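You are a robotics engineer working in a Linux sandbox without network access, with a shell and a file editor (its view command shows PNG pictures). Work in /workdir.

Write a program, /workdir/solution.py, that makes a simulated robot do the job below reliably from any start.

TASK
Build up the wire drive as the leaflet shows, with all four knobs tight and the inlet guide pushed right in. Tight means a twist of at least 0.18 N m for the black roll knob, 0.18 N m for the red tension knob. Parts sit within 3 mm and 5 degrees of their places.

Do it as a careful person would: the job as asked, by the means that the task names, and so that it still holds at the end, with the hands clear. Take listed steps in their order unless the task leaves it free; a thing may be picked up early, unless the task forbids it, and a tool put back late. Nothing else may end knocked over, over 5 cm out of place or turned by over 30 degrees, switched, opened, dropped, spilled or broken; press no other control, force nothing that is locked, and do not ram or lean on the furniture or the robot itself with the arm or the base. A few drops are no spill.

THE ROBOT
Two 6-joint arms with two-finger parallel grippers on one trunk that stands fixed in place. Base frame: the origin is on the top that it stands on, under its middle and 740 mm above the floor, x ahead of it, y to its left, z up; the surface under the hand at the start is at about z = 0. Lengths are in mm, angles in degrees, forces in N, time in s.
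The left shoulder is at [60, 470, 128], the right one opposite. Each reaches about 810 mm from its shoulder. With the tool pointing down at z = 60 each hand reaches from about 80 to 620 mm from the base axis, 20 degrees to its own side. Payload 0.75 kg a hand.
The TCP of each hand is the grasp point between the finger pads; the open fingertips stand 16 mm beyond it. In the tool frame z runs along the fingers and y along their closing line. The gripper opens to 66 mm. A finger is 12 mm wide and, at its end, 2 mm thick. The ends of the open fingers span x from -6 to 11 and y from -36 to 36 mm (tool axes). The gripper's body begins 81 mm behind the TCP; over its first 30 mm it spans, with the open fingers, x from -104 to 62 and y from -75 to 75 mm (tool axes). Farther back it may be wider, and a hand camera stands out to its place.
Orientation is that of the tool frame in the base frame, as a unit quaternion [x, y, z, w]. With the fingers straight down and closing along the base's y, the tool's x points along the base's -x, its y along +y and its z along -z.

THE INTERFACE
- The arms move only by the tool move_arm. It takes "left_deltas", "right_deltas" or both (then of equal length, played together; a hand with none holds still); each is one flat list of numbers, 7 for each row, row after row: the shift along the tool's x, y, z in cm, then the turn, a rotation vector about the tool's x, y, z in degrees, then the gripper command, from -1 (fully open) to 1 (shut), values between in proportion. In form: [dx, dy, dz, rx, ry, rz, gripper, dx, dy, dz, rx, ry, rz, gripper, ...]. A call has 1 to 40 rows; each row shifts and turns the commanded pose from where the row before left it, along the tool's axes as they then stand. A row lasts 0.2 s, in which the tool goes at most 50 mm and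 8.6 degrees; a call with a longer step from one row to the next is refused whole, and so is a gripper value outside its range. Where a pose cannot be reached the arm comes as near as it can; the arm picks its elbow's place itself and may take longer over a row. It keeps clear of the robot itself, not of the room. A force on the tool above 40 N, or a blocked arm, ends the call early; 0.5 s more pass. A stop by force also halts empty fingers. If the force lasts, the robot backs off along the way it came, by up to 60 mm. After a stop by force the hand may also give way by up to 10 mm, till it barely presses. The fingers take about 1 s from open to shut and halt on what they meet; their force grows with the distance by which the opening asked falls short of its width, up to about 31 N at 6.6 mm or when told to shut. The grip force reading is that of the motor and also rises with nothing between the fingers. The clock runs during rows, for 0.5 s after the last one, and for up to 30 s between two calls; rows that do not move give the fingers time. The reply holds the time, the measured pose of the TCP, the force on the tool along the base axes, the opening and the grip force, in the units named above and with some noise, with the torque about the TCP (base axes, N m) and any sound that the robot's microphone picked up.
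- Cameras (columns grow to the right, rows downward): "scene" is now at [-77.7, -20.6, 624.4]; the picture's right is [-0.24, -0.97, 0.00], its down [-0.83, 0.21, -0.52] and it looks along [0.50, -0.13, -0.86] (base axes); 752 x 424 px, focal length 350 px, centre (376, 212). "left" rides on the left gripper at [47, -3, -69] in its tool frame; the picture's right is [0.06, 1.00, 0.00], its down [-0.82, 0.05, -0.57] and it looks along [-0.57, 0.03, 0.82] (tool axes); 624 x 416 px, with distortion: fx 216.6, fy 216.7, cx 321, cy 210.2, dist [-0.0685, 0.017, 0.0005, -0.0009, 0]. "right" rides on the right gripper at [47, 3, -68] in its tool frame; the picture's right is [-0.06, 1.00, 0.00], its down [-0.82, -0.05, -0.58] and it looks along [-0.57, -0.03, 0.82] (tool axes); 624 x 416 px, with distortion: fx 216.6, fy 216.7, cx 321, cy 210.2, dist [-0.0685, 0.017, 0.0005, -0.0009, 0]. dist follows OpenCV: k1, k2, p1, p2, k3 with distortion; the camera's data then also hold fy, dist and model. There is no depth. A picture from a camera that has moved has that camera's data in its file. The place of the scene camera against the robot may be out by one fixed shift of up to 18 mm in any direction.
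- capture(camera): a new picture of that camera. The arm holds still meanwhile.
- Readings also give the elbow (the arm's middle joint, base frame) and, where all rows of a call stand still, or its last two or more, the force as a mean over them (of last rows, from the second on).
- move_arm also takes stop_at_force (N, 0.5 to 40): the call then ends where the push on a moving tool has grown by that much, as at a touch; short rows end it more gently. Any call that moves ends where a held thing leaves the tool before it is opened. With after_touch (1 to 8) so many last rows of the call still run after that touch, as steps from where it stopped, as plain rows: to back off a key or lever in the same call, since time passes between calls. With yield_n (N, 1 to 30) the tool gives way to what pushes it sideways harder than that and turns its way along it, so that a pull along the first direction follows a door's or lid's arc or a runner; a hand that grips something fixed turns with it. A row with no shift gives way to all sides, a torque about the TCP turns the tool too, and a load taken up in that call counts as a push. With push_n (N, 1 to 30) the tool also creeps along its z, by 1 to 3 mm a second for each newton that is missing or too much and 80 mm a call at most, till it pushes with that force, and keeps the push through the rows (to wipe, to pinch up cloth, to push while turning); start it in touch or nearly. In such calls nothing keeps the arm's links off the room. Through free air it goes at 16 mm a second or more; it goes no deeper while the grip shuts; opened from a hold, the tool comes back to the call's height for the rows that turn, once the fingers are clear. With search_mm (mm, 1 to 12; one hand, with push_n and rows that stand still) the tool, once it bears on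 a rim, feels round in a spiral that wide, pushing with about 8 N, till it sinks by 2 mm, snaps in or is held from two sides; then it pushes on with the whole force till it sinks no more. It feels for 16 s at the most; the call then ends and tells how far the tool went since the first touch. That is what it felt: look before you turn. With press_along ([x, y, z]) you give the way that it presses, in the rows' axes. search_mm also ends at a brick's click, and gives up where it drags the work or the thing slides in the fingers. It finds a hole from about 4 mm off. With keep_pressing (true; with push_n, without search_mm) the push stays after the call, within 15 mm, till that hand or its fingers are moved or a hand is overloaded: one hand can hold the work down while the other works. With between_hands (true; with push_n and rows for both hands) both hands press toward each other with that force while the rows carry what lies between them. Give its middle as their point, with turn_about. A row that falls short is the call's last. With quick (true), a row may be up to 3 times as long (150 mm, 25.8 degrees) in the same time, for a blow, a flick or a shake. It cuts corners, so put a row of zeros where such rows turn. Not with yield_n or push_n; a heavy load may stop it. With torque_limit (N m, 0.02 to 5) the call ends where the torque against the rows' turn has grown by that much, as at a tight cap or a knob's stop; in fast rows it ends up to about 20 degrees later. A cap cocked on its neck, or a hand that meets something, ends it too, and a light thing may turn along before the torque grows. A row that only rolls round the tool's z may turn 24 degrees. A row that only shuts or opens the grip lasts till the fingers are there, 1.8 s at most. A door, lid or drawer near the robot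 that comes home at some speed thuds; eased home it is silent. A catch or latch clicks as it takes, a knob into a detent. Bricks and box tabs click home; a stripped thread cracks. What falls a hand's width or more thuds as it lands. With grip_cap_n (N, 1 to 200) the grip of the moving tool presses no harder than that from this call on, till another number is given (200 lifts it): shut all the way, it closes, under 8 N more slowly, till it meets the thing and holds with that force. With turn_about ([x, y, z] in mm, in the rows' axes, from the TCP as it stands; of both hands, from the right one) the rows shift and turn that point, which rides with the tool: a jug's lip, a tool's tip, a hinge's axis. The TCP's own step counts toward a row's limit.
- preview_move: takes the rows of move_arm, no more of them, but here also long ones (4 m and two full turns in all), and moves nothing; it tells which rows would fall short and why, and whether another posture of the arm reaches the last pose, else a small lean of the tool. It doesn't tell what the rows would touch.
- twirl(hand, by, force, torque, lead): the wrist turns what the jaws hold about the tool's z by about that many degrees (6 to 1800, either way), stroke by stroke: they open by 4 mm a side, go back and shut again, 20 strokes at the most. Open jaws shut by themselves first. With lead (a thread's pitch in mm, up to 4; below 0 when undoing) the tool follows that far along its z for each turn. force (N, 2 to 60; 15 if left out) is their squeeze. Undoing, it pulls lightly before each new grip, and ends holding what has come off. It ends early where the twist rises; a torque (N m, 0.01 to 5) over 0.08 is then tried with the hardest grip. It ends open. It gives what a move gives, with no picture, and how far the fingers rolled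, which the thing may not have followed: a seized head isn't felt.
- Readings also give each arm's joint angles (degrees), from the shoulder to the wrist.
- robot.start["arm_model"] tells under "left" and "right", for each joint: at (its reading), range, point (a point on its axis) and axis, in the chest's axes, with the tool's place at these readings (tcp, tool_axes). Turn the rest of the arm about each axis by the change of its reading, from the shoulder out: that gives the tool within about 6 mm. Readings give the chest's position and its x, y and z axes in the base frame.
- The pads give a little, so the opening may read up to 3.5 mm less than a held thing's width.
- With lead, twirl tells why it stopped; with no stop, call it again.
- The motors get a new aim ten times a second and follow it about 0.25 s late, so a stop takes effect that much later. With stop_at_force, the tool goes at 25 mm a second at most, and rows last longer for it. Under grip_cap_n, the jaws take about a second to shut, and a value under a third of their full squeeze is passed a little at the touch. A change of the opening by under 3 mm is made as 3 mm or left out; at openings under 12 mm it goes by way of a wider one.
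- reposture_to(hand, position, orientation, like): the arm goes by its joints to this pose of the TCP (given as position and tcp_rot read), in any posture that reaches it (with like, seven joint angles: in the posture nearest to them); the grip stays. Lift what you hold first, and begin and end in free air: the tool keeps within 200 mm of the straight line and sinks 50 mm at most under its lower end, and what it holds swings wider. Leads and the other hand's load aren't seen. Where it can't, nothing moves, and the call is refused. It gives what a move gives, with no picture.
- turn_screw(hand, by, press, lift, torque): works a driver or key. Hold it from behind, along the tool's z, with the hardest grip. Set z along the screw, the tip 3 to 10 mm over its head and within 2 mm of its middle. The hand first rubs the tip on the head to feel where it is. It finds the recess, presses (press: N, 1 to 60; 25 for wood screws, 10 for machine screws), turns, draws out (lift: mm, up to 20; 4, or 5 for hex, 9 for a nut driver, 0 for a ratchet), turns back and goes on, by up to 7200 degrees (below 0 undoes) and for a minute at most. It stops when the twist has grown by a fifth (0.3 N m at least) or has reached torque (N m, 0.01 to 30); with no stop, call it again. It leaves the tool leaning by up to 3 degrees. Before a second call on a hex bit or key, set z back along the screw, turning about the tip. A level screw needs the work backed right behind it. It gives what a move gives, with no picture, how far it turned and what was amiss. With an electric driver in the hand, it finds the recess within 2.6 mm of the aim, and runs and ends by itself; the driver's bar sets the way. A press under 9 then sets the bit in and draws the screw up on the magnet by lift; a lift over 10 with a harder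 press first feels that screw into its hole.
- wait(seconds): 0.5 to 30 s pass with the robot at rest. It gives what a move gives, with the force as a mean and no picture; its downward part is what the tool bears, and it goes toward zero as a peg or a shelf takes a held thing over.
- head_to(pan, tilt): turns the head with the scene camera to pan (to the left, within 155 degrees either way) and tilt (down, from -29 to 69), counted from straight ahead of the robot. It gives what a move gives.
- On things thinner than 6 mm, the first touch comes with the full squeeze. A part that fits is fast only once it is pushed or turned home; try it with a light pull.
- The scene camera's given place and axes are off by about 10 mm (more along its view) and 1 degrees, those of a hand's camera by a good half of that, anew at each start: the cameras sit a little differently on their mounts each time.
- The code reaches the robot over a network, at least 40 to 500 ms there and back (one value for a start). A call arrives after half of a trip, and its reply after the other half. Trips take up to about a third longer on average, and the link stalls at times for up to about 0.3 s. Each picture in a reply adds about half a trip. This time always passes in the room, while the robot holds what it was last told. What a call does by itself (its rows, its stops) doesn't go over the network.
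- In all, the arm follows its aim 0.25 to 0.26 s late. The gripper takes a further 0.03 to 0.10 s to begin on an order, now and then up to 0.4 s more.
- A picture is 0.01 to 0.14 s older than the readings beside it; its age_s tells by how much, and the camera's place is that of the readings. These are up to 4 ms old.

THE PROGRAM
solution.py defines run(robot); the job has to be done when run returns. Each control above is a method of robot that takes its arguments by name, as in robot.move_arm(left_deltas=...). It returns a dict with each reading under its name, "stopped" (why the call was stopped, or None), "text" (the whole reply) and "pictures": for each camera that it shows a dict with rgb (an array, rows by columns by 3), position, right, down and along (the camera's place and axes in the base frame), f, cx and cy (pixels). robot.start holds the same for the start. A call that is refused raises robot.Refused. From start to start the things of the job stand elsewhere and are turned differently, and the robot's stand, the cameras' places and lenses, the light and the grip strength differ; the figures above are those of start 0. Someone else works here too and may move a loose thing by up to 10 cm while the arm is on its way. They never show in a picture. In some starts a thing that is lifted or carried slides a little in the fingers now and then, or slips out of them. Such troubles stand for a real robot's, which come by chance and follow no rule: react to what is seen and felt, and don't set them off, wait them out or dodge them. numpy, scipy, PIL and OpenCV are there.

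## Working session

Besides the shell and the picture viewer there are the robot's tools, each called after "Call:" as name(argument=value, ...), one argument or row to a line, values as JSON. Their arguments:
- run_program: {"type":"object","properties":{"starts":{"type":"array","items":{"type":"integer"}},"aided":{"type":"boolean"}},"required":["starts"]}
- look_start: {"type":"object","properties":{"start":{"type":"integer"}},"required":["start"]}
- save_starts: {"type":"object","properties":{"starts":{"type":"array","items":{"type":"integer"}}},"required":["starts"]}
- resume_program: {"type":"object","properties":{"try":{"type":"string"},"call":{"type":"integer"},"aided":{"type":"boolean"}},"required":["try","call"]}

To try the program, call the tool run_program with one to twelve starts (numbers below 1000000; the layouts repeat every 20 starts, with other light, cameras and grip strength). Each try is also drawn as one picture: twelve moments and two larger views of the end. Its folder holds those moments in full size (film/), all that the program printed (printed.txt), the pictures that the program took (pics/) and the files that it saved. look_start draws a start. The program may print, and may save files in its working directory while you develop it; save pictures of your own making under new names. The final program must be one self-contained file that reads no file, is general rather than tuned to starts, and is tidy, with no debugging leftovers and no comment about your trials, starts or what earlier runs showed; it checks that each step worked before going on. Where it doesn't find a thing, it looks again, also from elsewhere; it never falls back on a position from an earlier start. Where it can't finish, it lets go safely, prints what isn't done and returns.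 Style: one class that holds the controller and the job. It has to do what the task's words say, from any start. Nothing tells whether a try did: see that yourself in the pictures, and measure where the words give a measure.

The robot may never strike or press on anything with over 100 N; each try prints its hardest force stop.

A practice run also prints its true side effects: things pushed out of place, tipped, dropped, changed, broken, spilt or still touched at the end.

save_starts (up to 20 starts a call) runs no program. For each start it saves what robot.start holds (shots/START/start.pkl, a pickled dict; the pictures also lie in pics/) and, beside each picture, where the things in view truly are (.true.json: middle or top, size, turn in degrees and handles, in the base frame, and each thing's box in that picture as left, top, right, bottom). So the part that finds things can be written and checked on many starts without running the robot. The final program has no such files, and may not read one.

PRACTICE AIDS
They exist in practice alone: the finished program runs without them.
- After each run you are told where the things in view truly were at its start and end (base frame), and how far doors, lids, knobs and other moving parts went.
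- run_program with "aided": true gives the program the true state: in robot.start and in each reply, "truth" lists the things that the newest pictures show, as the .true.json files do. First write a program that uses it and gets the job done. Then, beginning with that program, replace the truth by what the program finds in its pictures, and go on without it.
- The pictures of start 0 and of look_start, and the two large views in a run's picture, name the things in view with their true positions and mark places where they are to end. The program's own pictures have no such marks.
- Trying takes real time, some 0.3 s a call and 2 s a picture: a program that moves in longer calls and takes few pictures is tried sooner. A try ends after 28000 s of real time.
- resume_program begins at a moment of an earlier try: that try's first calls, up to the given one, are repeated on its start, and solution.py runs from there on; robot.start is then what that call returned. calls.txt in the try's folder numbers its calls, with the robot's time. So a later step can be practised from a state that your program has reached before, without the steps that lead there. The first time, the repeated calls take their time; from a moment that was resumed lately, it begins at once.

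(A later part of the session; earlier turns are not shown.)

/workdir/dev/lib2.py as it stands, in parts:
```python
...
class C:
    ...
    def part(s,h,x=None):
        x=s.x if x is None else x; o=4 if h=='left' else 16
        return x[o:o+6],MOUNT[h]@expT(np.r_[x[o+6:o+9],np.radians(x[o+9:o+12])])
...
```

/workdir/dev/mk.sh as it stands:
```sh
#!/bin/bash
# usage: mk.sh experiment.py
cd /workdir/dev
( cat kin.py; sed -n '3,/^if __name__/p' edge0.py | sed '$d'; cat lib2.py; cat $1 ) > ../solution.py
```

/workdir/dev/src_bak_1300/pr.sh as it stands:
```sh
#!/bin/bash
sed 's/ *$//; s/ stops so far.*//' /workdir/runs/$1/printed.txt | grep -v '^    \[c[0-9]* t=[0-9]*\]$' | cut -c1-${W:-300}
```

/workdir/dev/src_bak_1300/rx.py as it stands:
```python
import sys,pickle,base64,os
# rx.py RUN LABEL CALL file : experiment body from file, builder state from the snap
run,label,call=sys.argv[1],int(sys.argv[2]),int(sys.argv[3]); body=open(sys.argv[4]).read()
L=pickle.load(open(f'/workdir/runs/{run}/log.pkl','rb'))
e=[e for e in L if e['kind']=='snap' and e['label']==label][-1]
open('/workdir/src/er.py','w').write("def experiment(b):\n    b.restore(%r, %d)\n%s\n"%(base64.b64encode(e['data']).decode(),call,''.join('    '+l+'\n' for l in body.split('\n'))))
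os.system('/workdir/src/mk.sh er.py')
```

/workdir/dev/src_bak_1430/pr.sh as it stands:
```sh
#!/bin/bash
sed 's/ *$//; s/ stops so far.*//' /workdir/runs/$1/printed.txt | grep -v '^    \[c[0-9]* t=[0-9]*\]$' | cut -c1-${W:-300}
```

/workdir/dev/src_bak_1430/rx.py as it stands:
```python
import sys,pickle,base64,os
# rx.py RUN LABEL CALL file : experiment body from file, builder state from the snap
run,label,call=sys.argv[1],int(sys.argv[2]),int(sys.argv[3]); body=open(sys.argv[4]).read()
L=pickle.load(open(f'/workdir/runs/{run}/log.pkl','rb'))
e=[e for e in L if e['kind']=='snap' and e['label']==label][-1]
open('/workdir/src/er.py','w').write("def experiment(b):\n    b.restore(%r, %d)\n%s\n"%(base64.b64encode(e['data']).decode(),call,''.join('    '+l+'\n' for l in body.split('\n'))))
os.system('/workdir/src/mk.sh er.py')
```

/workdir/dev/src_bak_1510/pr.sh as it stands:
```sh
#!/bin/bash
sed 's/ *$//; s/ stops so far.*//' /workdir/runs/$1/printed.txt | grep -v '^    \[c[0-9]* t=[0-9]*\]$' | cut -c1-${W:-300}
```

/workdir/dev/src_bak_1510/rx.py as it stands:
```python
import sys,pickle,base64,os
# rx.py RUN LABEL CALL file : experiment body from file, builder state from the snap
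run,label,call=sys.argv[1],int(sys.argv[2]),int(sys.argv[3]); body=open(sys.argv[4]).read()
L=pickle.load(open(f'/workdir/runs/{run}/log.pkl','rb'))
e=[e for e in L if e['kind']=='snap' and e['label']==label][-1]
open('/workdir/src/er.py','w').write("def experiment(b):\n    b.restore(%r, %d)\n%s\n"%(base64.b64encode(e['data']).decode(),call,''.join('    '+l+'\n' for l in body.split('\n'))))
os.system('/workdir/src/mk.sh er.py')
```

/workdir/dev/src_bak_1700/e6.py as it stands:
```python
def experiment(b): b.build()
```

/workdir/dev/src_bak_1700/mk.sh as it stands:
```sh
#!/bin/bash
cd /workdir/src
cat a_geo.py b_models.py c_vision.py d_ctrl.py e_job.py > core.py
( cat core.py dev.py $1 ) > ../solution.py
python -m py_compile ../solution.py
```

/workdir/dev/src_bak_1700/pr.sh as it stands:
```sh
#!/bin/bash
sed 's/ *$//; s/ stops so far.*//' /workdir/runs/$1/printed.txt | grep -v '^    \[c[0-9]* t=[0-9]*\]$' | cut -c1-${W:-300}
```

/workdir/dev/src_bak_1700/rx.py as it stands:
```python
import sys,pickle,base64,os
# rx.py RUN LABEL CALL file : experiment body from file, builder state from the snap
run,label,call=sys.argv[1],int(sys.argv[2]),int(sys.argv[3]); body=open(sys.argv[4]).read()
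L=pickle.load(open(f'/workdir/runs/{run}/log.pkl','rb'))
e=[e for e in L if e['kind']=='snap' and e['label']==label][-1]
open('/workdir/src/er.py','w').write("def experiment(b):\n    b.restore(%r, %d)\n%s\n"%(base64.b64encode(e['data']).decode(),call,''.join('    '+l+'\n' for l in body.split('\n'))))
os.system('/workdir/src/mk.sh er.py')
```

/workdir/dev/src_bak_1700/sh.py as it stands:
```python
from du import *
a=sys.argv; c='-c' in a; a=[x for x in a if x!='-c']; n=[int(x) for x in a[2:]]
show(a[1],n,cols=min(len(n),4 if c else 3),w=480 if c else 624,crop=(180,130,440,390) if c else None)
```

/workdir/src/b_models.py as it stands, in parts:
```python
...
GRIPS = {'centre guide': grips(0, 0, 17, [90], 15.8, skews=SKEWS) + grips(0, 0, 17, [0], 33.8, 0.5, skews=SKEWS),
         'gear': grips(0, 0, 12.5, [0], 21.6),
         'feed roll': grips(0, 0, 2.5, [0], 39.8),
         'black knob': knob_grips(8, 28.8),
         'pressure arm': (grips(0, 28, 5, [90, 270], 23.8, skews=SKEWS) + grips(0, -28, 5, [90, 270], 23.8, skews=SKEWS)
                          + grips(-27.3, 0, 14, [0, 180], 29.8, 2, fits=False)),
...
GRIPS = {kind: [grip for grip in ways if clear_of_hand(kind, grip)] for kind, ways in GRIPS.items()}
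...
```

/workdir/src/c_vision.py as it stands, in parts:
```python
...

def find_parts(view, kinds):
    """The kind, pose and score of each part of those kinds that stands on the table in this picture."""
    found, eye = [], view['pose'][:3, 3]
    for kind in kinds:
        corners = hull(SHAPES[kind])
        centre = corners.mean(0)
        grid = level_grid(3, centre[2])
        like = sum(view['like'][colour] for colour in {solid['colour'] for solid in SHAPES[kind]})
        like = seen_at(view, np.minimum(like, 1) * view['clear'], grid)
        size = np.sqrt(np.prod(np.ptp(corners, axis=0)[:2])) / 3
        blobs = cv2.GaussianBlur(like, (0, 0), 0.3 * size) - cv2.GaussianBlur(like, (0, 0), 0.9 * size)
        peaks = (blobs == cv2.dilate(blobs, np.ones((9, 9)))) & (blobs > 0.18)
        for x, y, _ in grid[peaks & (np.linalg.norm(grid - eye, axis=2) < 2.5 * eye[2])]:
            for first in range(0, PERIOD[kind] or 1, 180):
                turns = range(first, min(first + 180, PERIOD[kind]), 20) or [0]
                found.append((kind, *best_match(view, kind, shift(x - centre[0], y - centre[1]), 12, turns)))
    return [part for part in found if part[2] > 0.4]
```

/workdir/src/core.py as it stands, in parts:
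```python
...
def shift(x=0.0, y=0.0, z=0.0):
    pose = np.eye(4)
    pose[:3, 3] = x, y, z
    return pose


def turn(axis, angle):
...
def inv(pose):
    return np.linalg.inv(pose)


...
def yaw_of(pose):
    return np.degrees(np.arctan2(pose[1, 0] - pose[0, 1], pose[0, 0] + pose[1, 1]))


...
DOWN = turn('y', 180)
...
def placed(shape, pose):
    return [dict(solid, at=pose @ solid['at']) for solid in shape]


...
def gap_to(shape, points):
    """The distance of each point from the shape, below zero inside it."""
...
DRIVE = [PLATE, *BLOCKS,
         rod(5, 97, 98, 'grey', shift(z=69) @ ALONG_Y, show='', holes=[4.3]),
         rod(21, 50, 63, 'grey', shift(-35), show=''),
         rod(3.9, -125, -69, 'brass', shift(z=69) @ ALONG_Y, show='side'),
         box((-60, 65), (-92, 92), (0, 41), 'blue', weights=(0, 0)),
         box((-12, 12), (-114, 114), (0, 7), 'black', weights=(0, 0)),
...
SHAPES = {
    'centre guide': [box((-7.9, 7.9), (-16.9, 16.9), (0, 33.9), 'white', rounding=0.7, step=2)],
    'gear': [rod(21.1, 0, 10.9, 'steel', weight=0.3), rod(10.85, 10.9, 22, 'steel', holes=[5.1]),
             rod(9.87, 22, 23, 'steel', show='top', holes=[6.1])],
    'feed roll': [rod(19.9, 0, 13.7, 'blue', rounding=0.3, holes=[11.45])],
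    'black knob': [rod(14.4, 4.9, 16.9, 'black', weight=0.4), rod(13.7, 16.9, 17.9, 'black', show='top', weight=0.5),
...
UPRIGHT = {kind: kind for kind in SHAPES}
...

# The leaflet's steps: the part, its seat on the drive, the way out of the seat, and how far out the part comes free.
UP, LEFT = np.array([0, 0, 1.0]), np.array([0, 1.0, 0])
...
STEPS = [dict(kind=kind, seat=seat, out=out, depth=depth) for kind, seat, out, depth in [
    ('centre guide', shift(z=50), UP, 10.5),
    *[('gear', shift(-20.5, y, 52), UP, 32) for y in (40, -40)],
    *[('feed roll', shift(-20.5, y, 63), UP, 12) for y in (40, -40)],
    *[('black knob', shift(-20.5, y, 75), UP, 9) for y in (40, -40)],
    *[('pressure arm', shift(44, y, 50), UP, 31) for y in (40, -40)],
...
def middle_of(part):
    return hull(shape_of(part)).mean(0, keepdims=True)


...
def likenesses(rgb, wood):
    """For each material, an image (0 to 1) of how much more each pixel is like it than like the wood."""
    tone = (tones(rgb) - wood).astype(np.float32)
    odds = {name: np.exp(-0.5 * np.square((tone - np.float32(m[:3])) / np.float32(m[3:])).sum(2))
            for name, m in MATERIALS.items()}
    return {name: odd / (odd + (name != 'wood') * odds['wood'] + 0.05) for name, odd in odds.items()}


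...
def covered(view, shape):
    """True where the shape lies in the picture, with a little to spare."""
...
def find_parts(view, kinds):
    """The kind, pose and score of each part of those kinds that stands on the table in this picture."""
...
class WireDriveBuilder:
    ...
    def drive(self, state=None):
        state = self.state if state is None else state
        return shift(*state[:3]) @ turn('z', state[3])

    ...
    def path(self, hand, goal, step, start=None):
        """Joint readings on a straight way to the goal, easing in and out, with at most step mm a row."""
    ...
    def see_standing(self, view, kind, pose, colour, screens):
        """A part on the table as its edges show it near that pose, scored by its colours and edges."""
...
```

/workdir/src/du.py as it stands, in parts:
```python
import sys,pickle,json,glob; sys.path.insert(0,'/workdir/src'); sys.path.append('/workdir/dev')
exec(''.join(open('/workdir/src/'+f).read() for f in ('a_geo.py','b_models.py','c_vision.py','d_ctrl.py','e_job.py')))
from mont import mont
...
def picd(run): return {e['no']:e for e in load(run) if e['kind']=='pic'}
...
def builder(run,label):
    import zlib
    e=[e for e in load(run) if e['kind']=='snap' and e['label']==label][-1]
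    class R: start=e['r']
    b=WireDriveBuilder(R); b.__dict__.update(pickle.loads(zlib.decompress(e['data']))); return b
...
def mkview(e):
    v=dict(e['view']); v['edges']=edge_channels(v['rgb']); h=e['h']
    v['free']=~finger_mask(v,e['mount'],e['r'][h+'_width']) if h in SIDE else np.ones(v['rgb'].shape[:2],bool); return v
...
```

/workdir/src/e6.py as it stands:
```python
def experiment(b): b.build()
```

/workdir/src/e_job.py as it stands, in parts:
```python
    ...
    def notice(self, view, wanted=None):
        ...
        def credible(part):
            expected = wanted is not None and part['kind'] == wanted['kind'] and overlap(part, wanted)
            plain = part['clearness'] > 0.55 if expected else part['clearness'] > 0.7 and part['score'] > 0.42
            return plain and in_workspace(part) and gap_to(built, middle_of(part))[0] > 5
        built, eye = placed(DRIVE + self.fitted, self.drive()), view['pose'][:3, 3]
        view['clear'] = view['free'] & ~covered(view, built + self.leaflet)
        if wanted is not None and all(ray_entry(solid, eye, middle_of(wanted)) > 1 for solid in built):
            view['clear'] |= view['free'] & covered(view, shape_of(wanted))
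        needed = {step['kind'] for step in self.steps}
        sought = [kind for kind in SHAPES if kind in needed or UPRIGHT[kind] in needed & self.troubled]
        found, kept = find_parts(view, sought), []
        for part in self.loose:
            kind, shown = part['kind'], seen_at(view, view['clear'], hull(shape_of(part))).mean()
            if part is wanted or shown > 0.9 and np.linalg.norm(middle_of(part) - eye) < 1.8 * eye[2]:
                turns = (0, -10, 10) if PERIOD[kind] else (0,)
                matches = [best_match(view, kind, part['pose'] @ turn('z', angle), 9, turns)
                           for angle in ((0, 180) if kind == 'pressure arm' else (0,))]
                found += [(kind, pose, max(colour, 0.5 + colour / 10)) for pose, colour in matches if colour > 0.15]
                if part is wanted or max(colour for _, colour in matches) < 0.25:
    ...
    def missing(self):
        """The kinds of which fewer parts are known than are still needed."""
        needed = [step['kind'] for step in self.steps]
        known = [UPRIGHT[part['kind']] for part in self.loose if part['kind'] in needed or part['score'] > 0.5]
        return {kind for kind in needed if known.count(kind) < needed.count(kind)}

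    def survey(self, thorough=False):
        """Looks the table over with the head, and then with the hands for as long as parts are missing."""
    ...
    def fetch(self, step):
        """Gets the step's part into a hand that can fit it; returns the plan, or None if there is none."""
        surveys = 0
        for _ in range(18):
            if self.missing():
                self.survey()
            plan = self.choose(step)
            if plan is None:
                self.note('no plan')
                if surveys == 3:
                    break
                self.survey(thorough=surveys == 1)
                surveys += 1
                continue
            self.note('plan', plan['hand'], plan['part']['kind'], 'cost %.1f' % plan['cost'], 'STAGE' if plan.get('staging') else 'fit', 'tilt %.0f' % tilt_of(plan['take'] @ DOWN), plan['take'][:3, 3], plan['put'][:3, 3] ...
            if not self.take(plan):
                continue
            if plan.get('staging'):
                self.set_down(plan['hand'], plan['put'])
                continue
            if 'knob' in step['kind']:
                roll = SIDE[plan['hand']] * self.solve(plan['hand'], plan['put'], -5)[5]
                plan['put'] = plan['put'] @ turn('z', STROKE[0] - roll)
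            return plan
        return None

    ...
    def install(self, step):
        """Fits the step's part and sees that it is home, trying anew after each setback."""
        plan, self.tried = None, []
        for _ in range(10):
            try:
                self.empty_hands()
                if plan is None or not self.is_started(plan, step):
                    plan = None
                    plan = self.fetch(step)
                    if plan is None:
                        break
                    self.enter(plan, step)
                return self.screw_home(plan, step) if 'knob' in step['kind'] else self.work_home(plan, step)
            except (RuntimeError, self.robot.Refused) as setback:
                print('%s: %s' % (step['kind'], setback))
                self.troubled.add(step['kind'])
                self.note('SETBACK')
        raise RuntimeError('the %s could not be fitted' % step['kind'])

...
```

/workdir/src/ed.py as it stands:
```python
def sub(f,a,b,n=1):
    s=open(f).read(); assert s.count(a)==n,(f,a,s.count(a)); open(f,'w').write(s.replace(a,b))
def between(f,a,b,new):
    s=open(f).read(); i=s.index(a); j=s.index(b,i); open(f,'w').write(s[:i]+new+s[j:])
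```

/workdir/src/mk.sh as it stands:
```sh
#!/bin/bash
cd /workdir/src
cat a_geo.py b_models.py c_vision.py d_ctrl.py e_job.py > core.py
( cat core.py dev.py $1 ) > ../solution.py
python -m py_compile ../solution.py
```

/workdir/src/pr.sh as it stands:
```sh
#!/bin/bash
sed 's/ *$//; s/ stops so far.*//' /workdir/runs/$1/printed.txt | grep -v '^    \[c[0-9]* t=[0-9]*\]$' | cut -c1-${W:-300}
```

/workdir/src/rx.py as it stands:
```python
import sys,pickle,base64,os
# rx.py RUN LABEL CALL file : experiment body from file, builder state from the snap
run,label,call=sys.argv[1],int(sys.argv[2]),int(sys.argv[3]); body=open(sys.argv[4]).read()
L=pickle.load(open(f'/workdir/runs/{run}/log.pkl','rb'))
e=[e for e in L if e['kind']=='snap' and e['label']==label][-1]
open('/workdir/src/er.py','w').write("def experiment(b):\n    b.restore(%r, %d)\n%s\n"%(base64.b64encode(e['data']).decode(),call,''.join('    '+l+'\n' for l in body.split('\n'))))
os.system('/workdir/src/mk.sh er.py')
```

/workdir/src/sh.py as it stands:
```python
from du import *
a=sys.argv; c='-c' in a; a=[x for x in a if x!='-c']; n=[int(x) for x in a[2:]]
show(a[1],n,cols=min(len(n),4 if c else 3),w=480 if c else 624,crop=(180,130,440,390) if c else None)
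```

View /workdir/v/a.png

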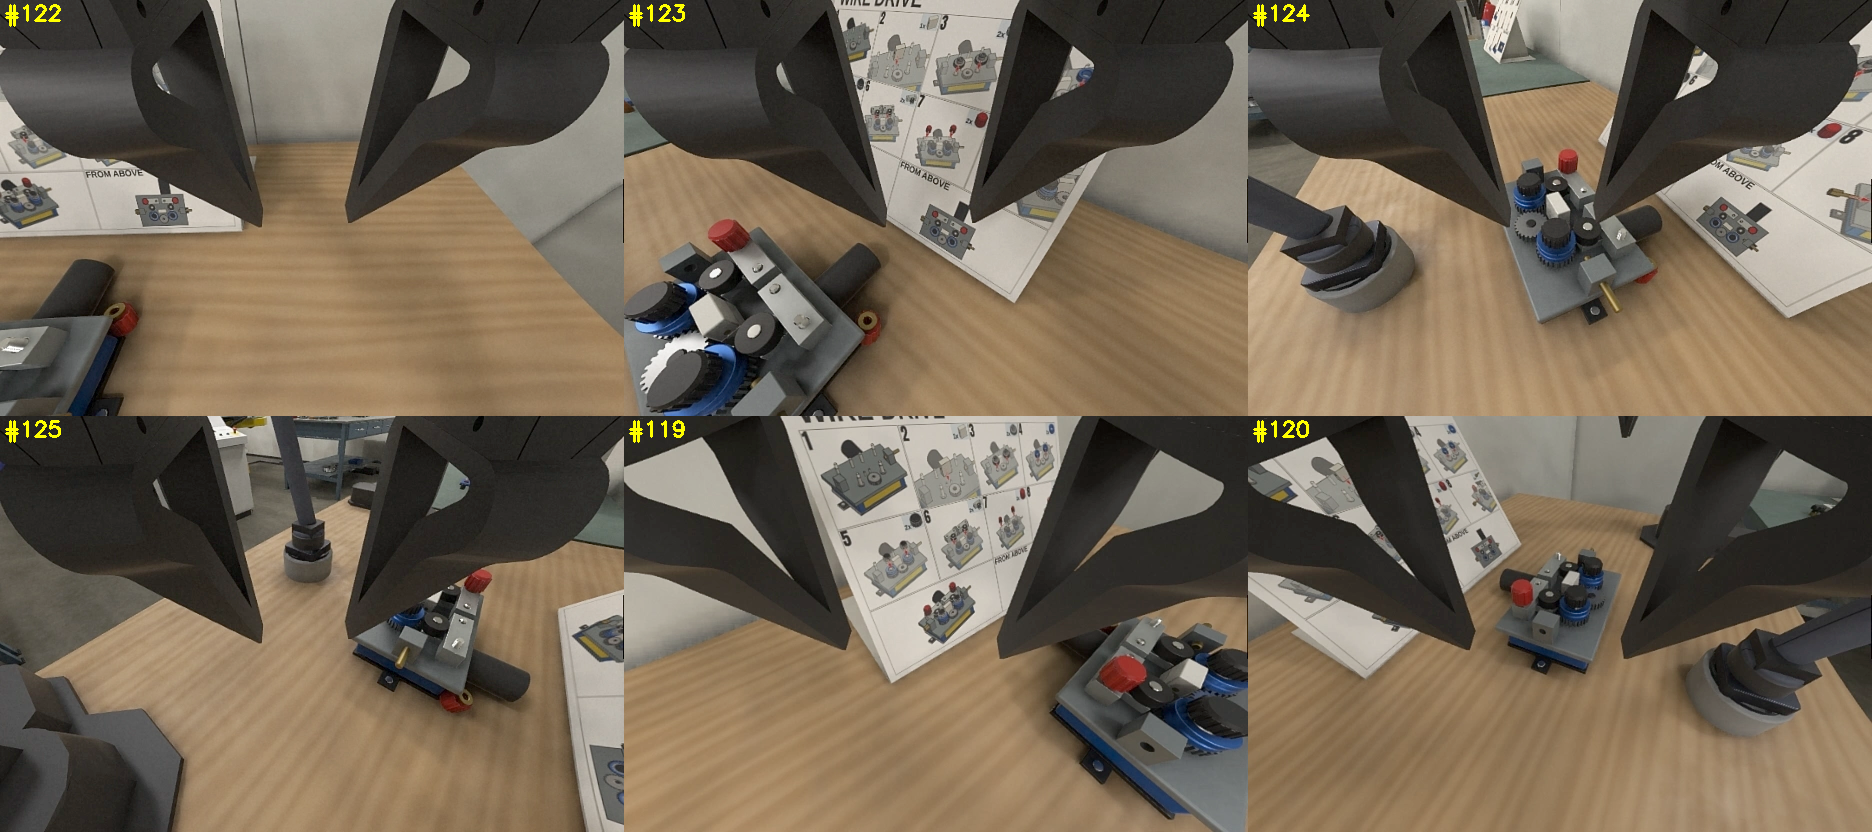

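```bash
cd /workdir/src; cat > /tmp/t.py <<'E'
import sys; sys.path.insert(0,'/workdir/src')
from du import *
run=sys.argv[1]; b=builder(run,int(sys.argv[2])); P=picd(run); b.troubled={sys.argv[3]}; b.steps=STEPS[int(sys.argv[2]):]
for n in map(int,sys.argv[4:]):
    e=P[n]; v=mkview(e); v['like']=likenesses(v['rgb'],e['wood']); b.state=e['state']
    built=placed(DRIVE+b.fitted,b.drive()); v['clear']=v['free']&~covered(v,built+b.leaflet)
    F=find_parts(v,[k for k in SHAPES if UPRIGHT[k]==sys.argv[3]])
    print('#',n)
    for s in F:
        p=b.see_standing(v,*s,built); print('  ',p['kind'],middle_of(p)[0],'yaw %.0f colour %.2f clear %.2f score %.2f gap %.1f'%(yaw_of(p['pose']),s[2],p['clearness'],p['score'],gap_to(built,middle_of(p))[0]))
E
python /tmp/t.py 028_start146 10 'red knob' 122 123 125 131 132 134
```

```text
# 122
   red knob leaning by 90 [ 312.85 -137.01   13.21] yaw 151 colour 0.41 clear 0.60 score 0.25 gap 10.0
   red knob leaning by 90 [ 313.5  -136.27   13.44] yaw -172 colour 0.42 clear 0.46 score 0.19 gap 10.7
   red knob leaning by 139 [ 314.53 -136.72   18.18] yaw 169 colour 0.41 clear 0.54 score 0.22 gap 11.7
   red knob leaning by 139 [ 313.1  -139.52   17.96] yaw -142 colour 0.42 clear 0.55 score 0.23 gap 10.3
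   red knob leaning by 180 [ 316.67 -133.31   14.07] yaw -0 colour 0.41 clear 0.88 score 0.36 gap 13.9
# 123
# 125
   red knob leaning by 90 [ 313.47 -136.29   13.23] yaw -163 colour 0.40 clear 0.50 score 0.20 gap 10.6
   red knob leaning by 139 [ 313.47 -136.93   18.15] yaw -171 colour 0.41 clear 0.81 score 0.33 gap 10.7
# 131
   red knob leaning by 139 [ 313.74 -136.23   17.88] yaw -169 colour 0.40 clear 0.81 score 0.33 gap 10.9
# 132
# 134
   red knob leaning by 90 [ 311.74 -139.36   12.71] yaw 6 colour 0.42 clear 0.62 score 0.26 gap 8.9
   red knob leaning by 90 [ 315.61 -133.63   13.46] yaw -141 colour 0.42 clear 0.89 score 0.38 gap 12.8
   red knob leaning by 139 [ 314.16 -137.15   17.74] yaw 170 colour 0.43 clear 0.80 score 0.34 gap 11.3
   red knob leaning by 139 [ 314.15 -137.23   17.43] yaw -173 colour 0.44 clear 0.75 score 0.33 gap 11.3
   red knob leaning by 180 [ 316.64 -134.25   13.94] yaw -0 colour 0.43 clear 0.79 score 0.34 gap 13.8
```

```bash
cd /workdir/runs; for r in 01[5-9]_* 02[12]_*; do n=$(grep -c "^    \[c.*left the tool" $r/printed.txt); m=$(grep -c SETBACK $r/printed.txt); e=$(grep -E "^(The drive is built|Not fitted|KeyError)" $r/printed.txt | cut -c1-50); [ $m -gt 0 ] && echo "$r drops=$n setbacks=$m $e :: $(grep -B1 SETBACK $r/printed.txt | grep -v -E 'SETBACK|^--' | sed 's/stopped in row.*left the tool.*/DROP/; s/the part //' | cut -c1-48 | uniq -c | tr -s ' ' | tr '\n' ';')"; done; ls -d 01[5-9]_* 02[12]_* | wc -l
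```

```text
016_start14 drops=0 setbacks=1 The drive is built. ::  1 red knob: the fingers did not get hold of the pa;
016_start2 drops=0 setbacks=9 Not fitted: red knob, inlet guide. ::  1 black knob: the fingers did not get hold of the ; 1 red knob: it does not show how sits in the finge; 1 red knob: is not on its seat; 6 red knob: no part can be found and reached;
016_start6 drops=0 setbacks=8 Not fitted: centre guide, gear, gear, feed roll, f ::  8 centre guide: no part can be found and reached;
017_start12 drops=1 setbacks=7 The drive is built. ::  1 centre guide: is not in the fingers; 1 black knob: the fingers did not get hold of the ; 4 black knob: a pose is out of reach of the right ; 1 inlet guide: is not seen to be home;
017_start16 drops=0 setbacks=1 The drive is built. ::  1 red knob: the fingers did not get hold of the pa;
017_start19 drops=0 setbacks=2 Not fitted: inlet guide. ::  2 inlet guide: is not seen to be home;
017_start26 drops=0 setbacks=1 The drive is built. ::  1 red knob: sits badly in the fingers;
017_start5 drops=0 setbacks=8 Not fitted: black knob, black knob, pressure arm,  ::  1 black knob: the fingers did not get hold of the ; 7 black knob: a pose is out of reach of the right ;
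017_start7 drops=0 setbacks=2 The drive is built. ::  1 black knob: the fingers did not get hold of the ; 1 red knob: the fingers did not get hold of the pa;
017_start8 drops=0 setbacks=2 The drive is built. ::  1 pressure arm: a pose is out of reach of the righ; 1 pressure arm: sits badly in the fingers;
017_start9 drops=0 setbacks=2 The drive is built. ::  1 pressure arm: is not seen to be home; 1 inlet guide: is not seen to be home;
019_start103 drops=0 setbacks=8 Not fitted: inlet guide. ::  7 inlet guide: sits badly in the fingers; 1 inlet guide: is not in the fingers;
019_start105 drops=2 setbacks=4 The drive is built. ::  1 black knob: is not in the fingers; 1 black knob: the fingers met something on their w; 1 black knob: is not in the fingers; 1 pressure arm: a pose is out of reach of the left;
019_start108 drops=2 setbacks=2 Not fitted: gear, feed roll, feed roll, black knob ::  1 gear: is not in the fingers; 1 gear: DROP;
019_start110 drops=0 setbacks=1 The drive is built. ::  1 feed roll: the fingers did not get hold of the p;
019_start113 drops=0 setbacks=2 The drive is built. ::  1 feed roll: the fingers did not get hold of the p; 1 inlet guide: is not seen to be home;
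019_start114 drops=0 setbacks=1 The drive is built. ::  1 gear: the fingers did not get hold of the part;
019_start115 drops=0 setbacks=2 The drive is built. ::  1 centre guide: something is in the way of the sea; 1 black knob: something is in the way of the seat;
021_start122 drops=0 setbacks=8 Not fitted: gear, feed roll, feed roll, black knob ::  8 gear: the fingers met something on their way dow;
021_start123 drops=0 setbacks=2 The drive is built. ::  2 red knob: the fingers slipped on the knob;
021_start128 drops=0 setbacks=2 The drive is built. ::  1 pressure arm: a pose is out of reach of the righ; 1 pressure arm: it does not show how sits in the f;
021_start129 drops=1 setbacks=2 The drive is built. ::  1 pressure arm: it does not show how sits in the f; 1 pressure arm: DROP;
021_start131 drops=0 setbacks=8 Not fitted: red knob, inlet guide. ::  8 red knob: the fingers did not get hold of the pa;
021_start137 drops=2 setbacks=2 The drive is built. ::  1 feed roll: is not in the fingers; 1 pressure arm: DROP;
022_start141 drops=0 setbacks=1 Not fitted: feed roll, black knob, black knob, pre ::  1 feed roll: is not seen to be home;
022_start143 drops=0 setbacks=1 The drive is built. ::  1 black knob: the fingers did not get hold of the ;
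022_start145 drops=0 setbacks=1 The drive is built. ::  1 pressure arm: a pose is out of reach of the righ;
022_start146 drops=1 setbacks=9 KeyError: 'budget' ::  1 red knob: sits badly in the fingers; 1 red knob: DROP; 1 red knob: it does not show how sits in the finge; 3 red knob: sits badly in the fingers; 1 red knob: it does not show how sits in the finge; 2 red knob: does not go onto its seat;
022_start148 drops=0 setbacks=4 The drive is built. ::  2 pressure arm: a pose is out of reach of the righ; 1 red knob: the fingers met something on their way; 1 red knob: the fingers slipped on the knob;
57
```

```bash
cd /workdir/src; python - <<'E'
from ed import *
sub('e_job.py','''            plain = part['clearness'] > 0.55 if expected else part['clearness'] > 0.7 and part['score'] > 0.42
''','''            least = 0.28 if UPRIGHT[part['kind']] in lost else 0.42
            plain = part['clearness'] > 0.55 if expected else part['clearness'] > 0.7 and part['score'] > least
''')
sub('e_job.py','''        needed = {step['kind'] for step in self.steps}
        sought''','''        needed, lost = {step['kind'] for step in self.steps}, self.missing() & self.troubled
        sought''')
sub('e_job.py','''find_parts(view, sought), []''','''find_parts(view, sought, 0.3 if lost else 0.4), []''')
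sub('c_vision.py','''def find_parts(view, kinds):
    """The kind, pose and score of each part of those kinds that stands on the table in this picture."""''','''def find_parts(view, kinds, least):
    """The kind, pose and score (above the least) of each part of those kinds on the table in this picture."""''')
sub('c_vision.py','part[2] > 0.4]','part[2] > least]')
sub('e_job.py','''                self.survey(thorough=surveys == 1)
''','''                self.troubled.add(step['kind'])
                self.survey(thorough=surveys == 1)
''')
E
python rx.py 022_start146 10 661 /tmp/body.txt
```

```text
(no output)
```

Call:
resume_program(
  try="022_start146",
  call=661,
)

```text
start 146: the program ran to its end; ended at 1772 s after 242 calls; force stops 0; side effects: none; picture: runs/029_start146/film.png
truly, at the start (base frame, mm): centre guide middle [85.0, 68.0, 17.0], turned 70.0 degrees; inlet guide middle [98.0, 214.0, 8.0], turned 60.0 degrees; drive gear middle [231.0, 155.0, 12.0], turned -24.0 degrees; blue feed roll middle [364.0, -186.0, 7.0], turned 9.0 degrees; pressure arm middle [212.0, -401.0, 14.0], turned -112.0 degrees; drive gear middle [21.0, 114.0, 12.0], turned -134.0 degrees; blue feed roll middle [334.0, 59.0, 7.0], turned 36.0 degrees; pressure arm middle [438.0, -444.0, 14.0], turned 76.0 degrees; black roll knob middle [245.0, -210.0, 10.0], turned 171.0 degrees; red tension knob middle [75.0, -139.0, 14.0], turned -48.0 degrees; black roll knob middle [276.0, -271.0, 10.0], turned -167.0 degrees; red tension knob middle [151.0, -199.0, 14.0], turned -81.0 degrees; wire drive leaflet middle [536.0, -43.0, 133.0], turned -91.0 degrees
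truly, at the end (base frame, mm): centre guide middle [240.0, -50.0, 67.0], turned -90.0 degrees; inlet guide middle [98.0, 214.0, 8.0], turned 60.0 degrees; drive gear middle [219.0, -10.0, 64.0], turned -109.0 degrees; blue feed roll middle [219.0, -9.0, 69.0], turned 59.0 degrees; pressure arm middle [269.0, -90.0, 64.0], turned -90.0 degrees; drive gear middle [220.0, -90.0, 64.0], turned -71.0 degrees; blue feed roll middle [220.0, -90.0, 69.0], turned 83.0 degrees; pressure arm middle [269.0, -10.0, 64.0], turned -90.0 degrees; black roll knob middle [219.0, -10.0, 85.0], turned -70.0 degrees; red tension knob middle [316.0, -137.0, 17.0], turned 14.0 degrees; black roll knob middle [219.0, -90.0, 85.0], turned 39.0 degrees; red tension knob middle [284.0, 13.0, 86.0], turned 124.0 degrees
```

```bash
cd /workdir/src; W=220 ./pr.sh 029_start146 | grep -v "survey left" | head -60; python /tmp/t.py 029_start146 10 'red knob' 122 125 2>&1 | tail
```

```text
  #116 == STEP red knob [ 44. -63.  72.] t=1307
  #117 survey {'red knob'} [('inlet g', 96.0, 217.0, 0.75)]
  #122 survey right 400 330 {'red knob'} 2
  #123 survey right 430 120 {'red knob'} 2
  #124 survey right 220 60 {'red knob'} 2
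  #125 survey right 130 200 set() 2
  #125 plan right red knob cost 13.0 STAGE tilt 15 [ 322.05 -137.13   24.35] [ 361.96 -132.7    24.35]
  #126 loose []
  #127 survey {'red knob'} [('inlet g', 96.0, 217.0, 0.75)]
  #132 survey right 400 330 {'red knob'} 2
  #133 survey right 430 120 {'red knob'} 2
  #134 survey right 220 60 {'red knob'} 2
  #135 survey right 130 200 {'red knob'} 2
  #135 no plan
  #136 survey {'red knob'} [('inlet g', 96.0, 217.0, 0.75), ('red kno', 313.0, -136.0, 0.36)]
  #141 survey right 400 330 {'red knob'} 2
  #142 survey right 430 120 {'red knob'} 2
  #143 survey right 220 60 {'red knob'} 2
  #144 survey right 130 200 {'red knob'} 2
  #145 survey {'red knob'} [('inlet g', 96.0, 217.0, 0.75), ('red kno', 315.0, -135.0, 0.37)]
  #150 survey right 400 330 {'red knob'} 2
  #151 survey right 430 120 {'red knob'} 2
  #152 survey right 220 60 {'red knob'} 2
  #153 survey right 130 200 {'red knob'} 2
  #153 no plan
  #154 survey {'red knob'} [('inlet g', 96.0, 217.0, 0.76), ('red kno', 309.0, -138.0, 0.36)]
  #159 survey right 400 330 {'red knob'} 2
  #160 survey right 430 120 {'red knob'} 2
  #161 survey right 220 60 {'red knob'} 2
  #162 survey right 130 200 {'red knob'} 2
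  #163 survey {'red knob'} [('inlet g', 96.0, 217.0, 0.77), ('red kno', 315.0, -134.0, 0.36)]
  #168 survey right 400 330 {'red knob'} 2
  #169 survey right 430 120 {'red knob'} 2
  #170 survey right 220 60 {'red knob'} 2
  #171 survey right 130 200 {'red knob'} 2
  #171 no plan
  #172 survey {'red knob'} [('inlet g', 96.0, 217.0, 0.75), ('red kno', 313.0, -138.0, 0.36)]
  #177 survey right 400 330 {'red knob'} 2
  #178 survey right 430 120 {'red knob'} 2
  #179 survey right 220 60 {'red knob'} 2
  #180 survey right 130 200 {'red knob'} 2
  #181 survey {'red knob'} [('inlet g', 96.0, 217.0, 0.74), ('red kno', 313.0, -138.0, 0.37)]
  #186 survey right 400 330 {'red knob'} 2
  #187 survey right 430 120 {'red knob'} 2
  #188 survey right 220 60 {'red knob'} 2
  #189 survey right 130 200 {'red knob'} 2
  #189 no plan
Traceback (most recent call last):
  File "solution.py", line 1785, in run
    try: experiment(b)
         ~~~~~~~~~~^^^
  File "solution.py", line 1792, in experiment
    b.carry_on(); b.withdraw()
    ~~~~~~~~~~^^
  File "solution.py", line 1711, in carry_on
    self.install(step)
    ~~~~~~~~~~~~^^^^^^
  File "solution.py", line 1777, in install
    s.snap(12 - len(s.steps)); return super().install(step)
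                                      ~~~~~~~~~~~~~~~^^^^^^
Traceback (most recent call last):
  File "/tmp/t.py", line 7, in <module>
    F=find_parts(v,[k for k in SHAPES if UPRIGHT[k]==sys.argv[3]])
TypeError: find_parts() missing 1 required positional argument: 'least'
```

```bash
cd /workdir/src; python - <<'E'
from ed import *
between('b_models.py','''        for heading, share in ((0, 0.42)''','''            GRIPS[name].append(grip)''','''        tipping = [(0, 0.42 * angle), (0, 0.51 * angle), (180, -0.49 * angle), (180, -0.58 * angle)]
        for heading, pitch in tipping + [(0, -36), (0, -8), (180, -8), (180, 28)]:
            pose = shift(3.4, 0, 11.5) @ inv(middle @ turn('z', heading) @ turn('y', pitch) @ DOWN)
            grip = dict(pose=pose, width=width, cost=0, fits=False, skews=(0, -10, 10))
            if (heading, pitch) in tipping:
                grip['tipped'] = dict(grip, pose=pose @ middle @ turn('y', angle) @ inv(middle))
''')
E
sed -n '/^def add_fallen/,/^for item/p' b_models.py; cat ed.py; sed -i "s/F=find_parts(v,\(.*\)\])$/F=find_parts(v,\1],0.3)/" /tmp/t.py; python /tmp/t.py 029_start146 10 'red knob' 122 125 126; python sh.py 029_start146 126
```

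```text
def add_fallen(kind, waist, width, underside, leans):
    """Makes a kind of its own of each way in which a round part may lie after a fall."""
    for lean in leans:
        name, angle = '%s leaning by %d' % (kind, lean), min(lean, RIGHTING)
        shape = placed(SHAPES[kind] + [underside], turn('y', lean) @ shift(z=-waist))
        middle = shift(z=-hull(shape)[:, 2].min())
        UPRIGHT[name], SHAPES[name], CLEARNESS[name] = kind, placed(shape, middle), CLEARNESS[kind]
        PERIOD[name], GRIPS[name] = 0 if lean == 180 else 360, []
        tipping = [(0, 0.42 * angle), (0, 0.51 * angle), (180, -0.49 * angle), (180, -0.58 * angle)]
        for heading, pitch in tipping + [(0, -36), (0, -8), (180, -8), (180, 28)]:
            pose = shift(3.4, 0, 11.5) @ inv(middle @ turn('z', heading) @ turn('y', pitch) @ DOWN)
            grip = dict(pose=pose, width=width, cost=0, fits=False, skews=(0, -10, 10))
            if (heading, pitch) in tipping:
                grip['tipped'] = dict(grip, pose=pose @ middle @ turn('y', angle) @ inv(middle))
            GRIPS[name].append(grip)


for item in ROUND.items():
def sub(f,a,b,n=1):
    s=open(f).read(); assert s.count(a)==n,(f,a,s.count(a)); open(f,'w').write(s.replace(a,b))
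def between(f,a,b,new):
    s=open(f).read(); i=s.index(a); j=s.index(b,i); open(f,'w').write(s[:i]+new+s[j:])
# 122
   red knob [ 314.54 -134.49   17.32] yaw -0 colour 0.37 clear 0.86 score 0.32 gap 11.7
   red knob leaning by 90 [ 313.66 -137.73   13.17] yaw 166 colour 0.39 clear 0.71 score 0.28 gap 10.8
   red knob leaning by 90 [ 313.63 -135.15   13.37] yaw -171 colour 0.40 clear 0.47 score 0.19 gap 10.8
   red knob leaning by 139 [ 308.63 -141.57   17.63] yaw 11 colour 0.40 clear 0.60 score 0.24 gap 5.8
   red knob leaning by 139 [ 312.66 -137.2    17.59] yaw -140 colour 0.41 clear 0.61 score 0.25 gap 9.8
   red knob leaning by 180 [ 316.59 -133.55   13.97] yaw -0 colour 0.42 clear 0.82 score 0.34 gap 13.8
# 125
   red knob [ 314.98 -135.31   17.29] yaw -0 colour 0.37 clear 0.85 score 0.31 gap 12.2
   red knob leaning by 90 [ 312.36 -137.28   13.08] yaw 25 colour 0.39 clear 0.40 score 0.16 gap 9.5
   red knob leaning by 90 [ 315.36 -133.76   13.84] yaw -143 colour 0.40 clear 0.94 score 0.37 gap 12.5
   red knob leaning by 139 [ 313.35 -137.24   18.27] yaw 171 colour 0.40 clear 0.80 score 0.32 gap 10.5
   red knob leaning by 139 [ 313.51 -138.94   18.01] yaw -126 colour 0.41 clear 0.64 score 0.26 gap 10.7
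   red knob leaning by 180 [ 316.54 -133.82   13.88] yaw 0 colour 0.39 clear 0.75 score 0.29 gap 13.7
# 126
   red knob leaning by 180 [ 318.51 -137.22   14.02] yaw -0 colour 0.33 clear 0.75 score 0.25 gap 15.7
```

View /workdir/v/a.png

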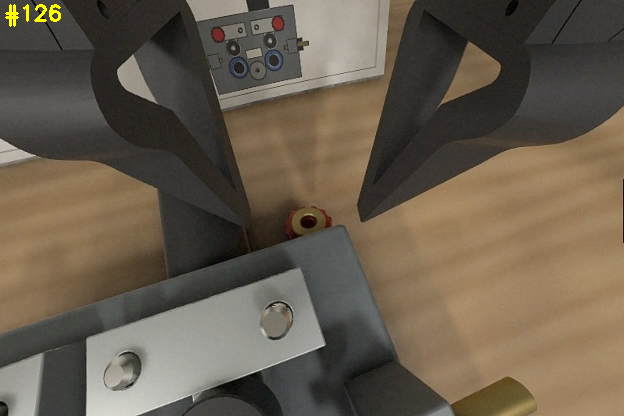

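```bash
cd /workdir/src; python rx.py 022_start146 10 661 /tmp/body.txt
```

```text
(no output)
```

Call:
resume_program(
  try="022_start146",
  call=661,
)

```text
start 146: the program ran to its end; ended at 1553 s after 129 calls; force stops 0; side effects: none; picture: runs/030_start146/film.png
truly, at the start (base frame, mm): centre guide middle [85.0, 68.0, 17.0], turned 70.0 degrees; inlet guide middle [98.0, 214.0, 8.0], turned 60.0 degrees; drive gear middle [231.0, 155.0, 12.0], turned -24.0 degrees; blue feed roll middle [364.0, -186.0, 7.0], turned 9.0 degrees; pressure arm middle [212.0, -401.0, 14.0], turned -112.0 degrees; drive gear middle [21.0, 114.0, 12.0], turned -134.0 degrees; blue feed roll middle [334.0, 59.0, 7.0], turned 36.0 degrees; pressure arm middle [438.0, -444.0, 14.0], turned 76.0 degrees; black roll knob middle [245.0, -210.0, 10.0], turned 171.0 degrees; red tension knob middle [75.0, -139.0, 14.0], turned -48.0 degrees; black roll knob middle [276.0, -271.0, 10.0], turned -167.0 degrees; red tension knob middle [151.0, -199.0, 14.0], turned -81.0 degrees; wire drive leaflet middle [536.0, -43.0, 133.0], turned -91.0 degrees
truly, at the end (base frame, mm): centre guide middle [240.0, -50.0, 67.0], turned -90.0 degrees; inlet guide middle [240.0, 43.0, 69.0], turned -13.0 degrees; drive gear middle [219.0, -10.0, 64.0], turned -109.0 degrees; blue feed roll middle [219.0, -9.0, 69.0], turned 59.0 degrees; pressure arm middle [269.0, -90.0, 64.0], turned -90.0 degrees; drive gear middle [220.0, -90.0, 64.0], turned -71.0 degrees; blue feed roll middle [220.0, -90.0, 69.0], turned 83.0 degrees; pressure arm middle [269.0, -10.0, 64.0], turned -90.0 degrees; black roll knob middle [219.0, -10.0, 85.0], turned -70.0 degrees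; red tension knob middle [284.0, -113.0, 86.0], turned -166.0 degrees; black roll knob middle [219.0, -90.0, 85.0], turned 39.0 degrees; red tension knob middle [284.0, 13.0, 86.0], turned 124.0 degrees
```

```bash
cd /workdir/src; W=220 ./pr.sh 030_start146 | grep -v "survey left" | head -40; ./mk.sh e6.py
```

```text
  #116 == STEP red knob [ 44. -63.  72.] t=1307
  #117 survey set() [('inlet g', 96.0, 217.0, 0.75), ('red kno', 340.0, -142.0, 0.54)]
  #117 plan right red knob cost 0.6 fit tilt 0 [ 339.55 -142.43   25.3 ] [ 281.78 -113.05   97.4 ]
  #118 loose [('red knob', array([ 343.02, -140.67,    0.37]), 0, 0.6)]
  #118 at grasp [-0.3  -0.67 -0.85  0.2   0.01 -0.16]
  #119 held red knob share 0.77 [ 0.45  0.02 -1.34  0.09 -0.11  0.  ] w 25.9
  #120 held red knob share 0.84 [0.07 0.02 0.01 0.08 0.01 0.  ] w 25.9
  #121 held red knob share 0.83 [ 0.04  0.   -0.06 -0.01  0.01  0.  ] w 25.9
  #121 lined [-0.06  0.87 10.06  0.17 -0.12 -0.11] 0.9
  #121 lined [-0.2  -0.57 10.55 -0.13  0.08 -0.61] 0.6
  #122 held red knob share 0.82 [ 0.02  0.02  0.01 -0.1   0.02  0.  ] w 25.9
  #122 pressed [ 0.14  0.16  7.74  0.05 -0.04 -0.61] [-1.2, -2.5, 5.7]
  #122 pulled 0.0 [1.0, -0.5, -6.0]
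  #123 seated 6.8 share 0.79
  #123 at grasp [ 0.1  -0.25 -1.54 -0.11 -0.33 -0.11]
  #123 stroke roll 165 [0.6, 1.0, 0.4] 25.9 33.2 drift 0.9
  #124 seated 5.8 share 0.78
  #124 at grasp [-0.28  0.71 -2.15 -0.36 -0.28 -0.21]
  #124 stroke roll 165 [0.6, 2.4, 0.4] 25.5 32.7 drift 1.1
  #125 seated 4.6 share 0.74
  #125 at grasp [ 0.52 -0.06 -1.02 -0.01  0.17 -0.32]
  #125 stroke roll 165 [-0.9, -2.3, 1.6] 25.2 32.9 drift 1.0
  #126 seated 3.3 share 0.71
  #126 at grasp [ 0.03 -0.58  1.02  0.2  -0.13  0.14]
  #126 stroke roll 165 [-0.3, -1.3, 2.2] 25.2 33.3 drift 1.2
  #127 seated 2.2 share 0.70
  #127 at grasp [ 0.66 -0.42 -1.57 -0.21 -0.36 -0.11]
  #127 stroke roll 165 [-1.4, -3.9, 1.4] 25.5 32.6 drift 1.0
  #128 seated 1.1 share 0.73
  #128 at grasp [-0.27 -0.31 -0.22  0.28  0.02  0.25]
    [c731 t=1440] row 18 (right hand): the torque grew by the amount asked
  #128 stroke roll 61 [1.6, 2.9, 0.8] 25.9 32.3 drift 0.9
  #128   twist 0.22 roll 63 drift 0.0
  #128   twist 0.25 roll 66 drift 0.0
  #128   twist 0.35 roll 70 drift 0.0
  #128 == STEP inlet guide [ 0. 98. 61.] t=1449
  #128 plan left inlet guide cost 3.7 fit tilt 15 [105.58 233.59  18.88] [237.43  66.97  79.85]
  #129 loose [('inlet guide', array([ 98.23, 219.48,  -0.16]), -30, 0.91)]
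  #129 at grasp [-0.62  0.74  0.52 -0.24 -0.12  0.26]
  #130 held inlet guide share 0.95 [ 0.52  0.1  -0.12  0.04 -0.49 -0.17] w 17.0
```

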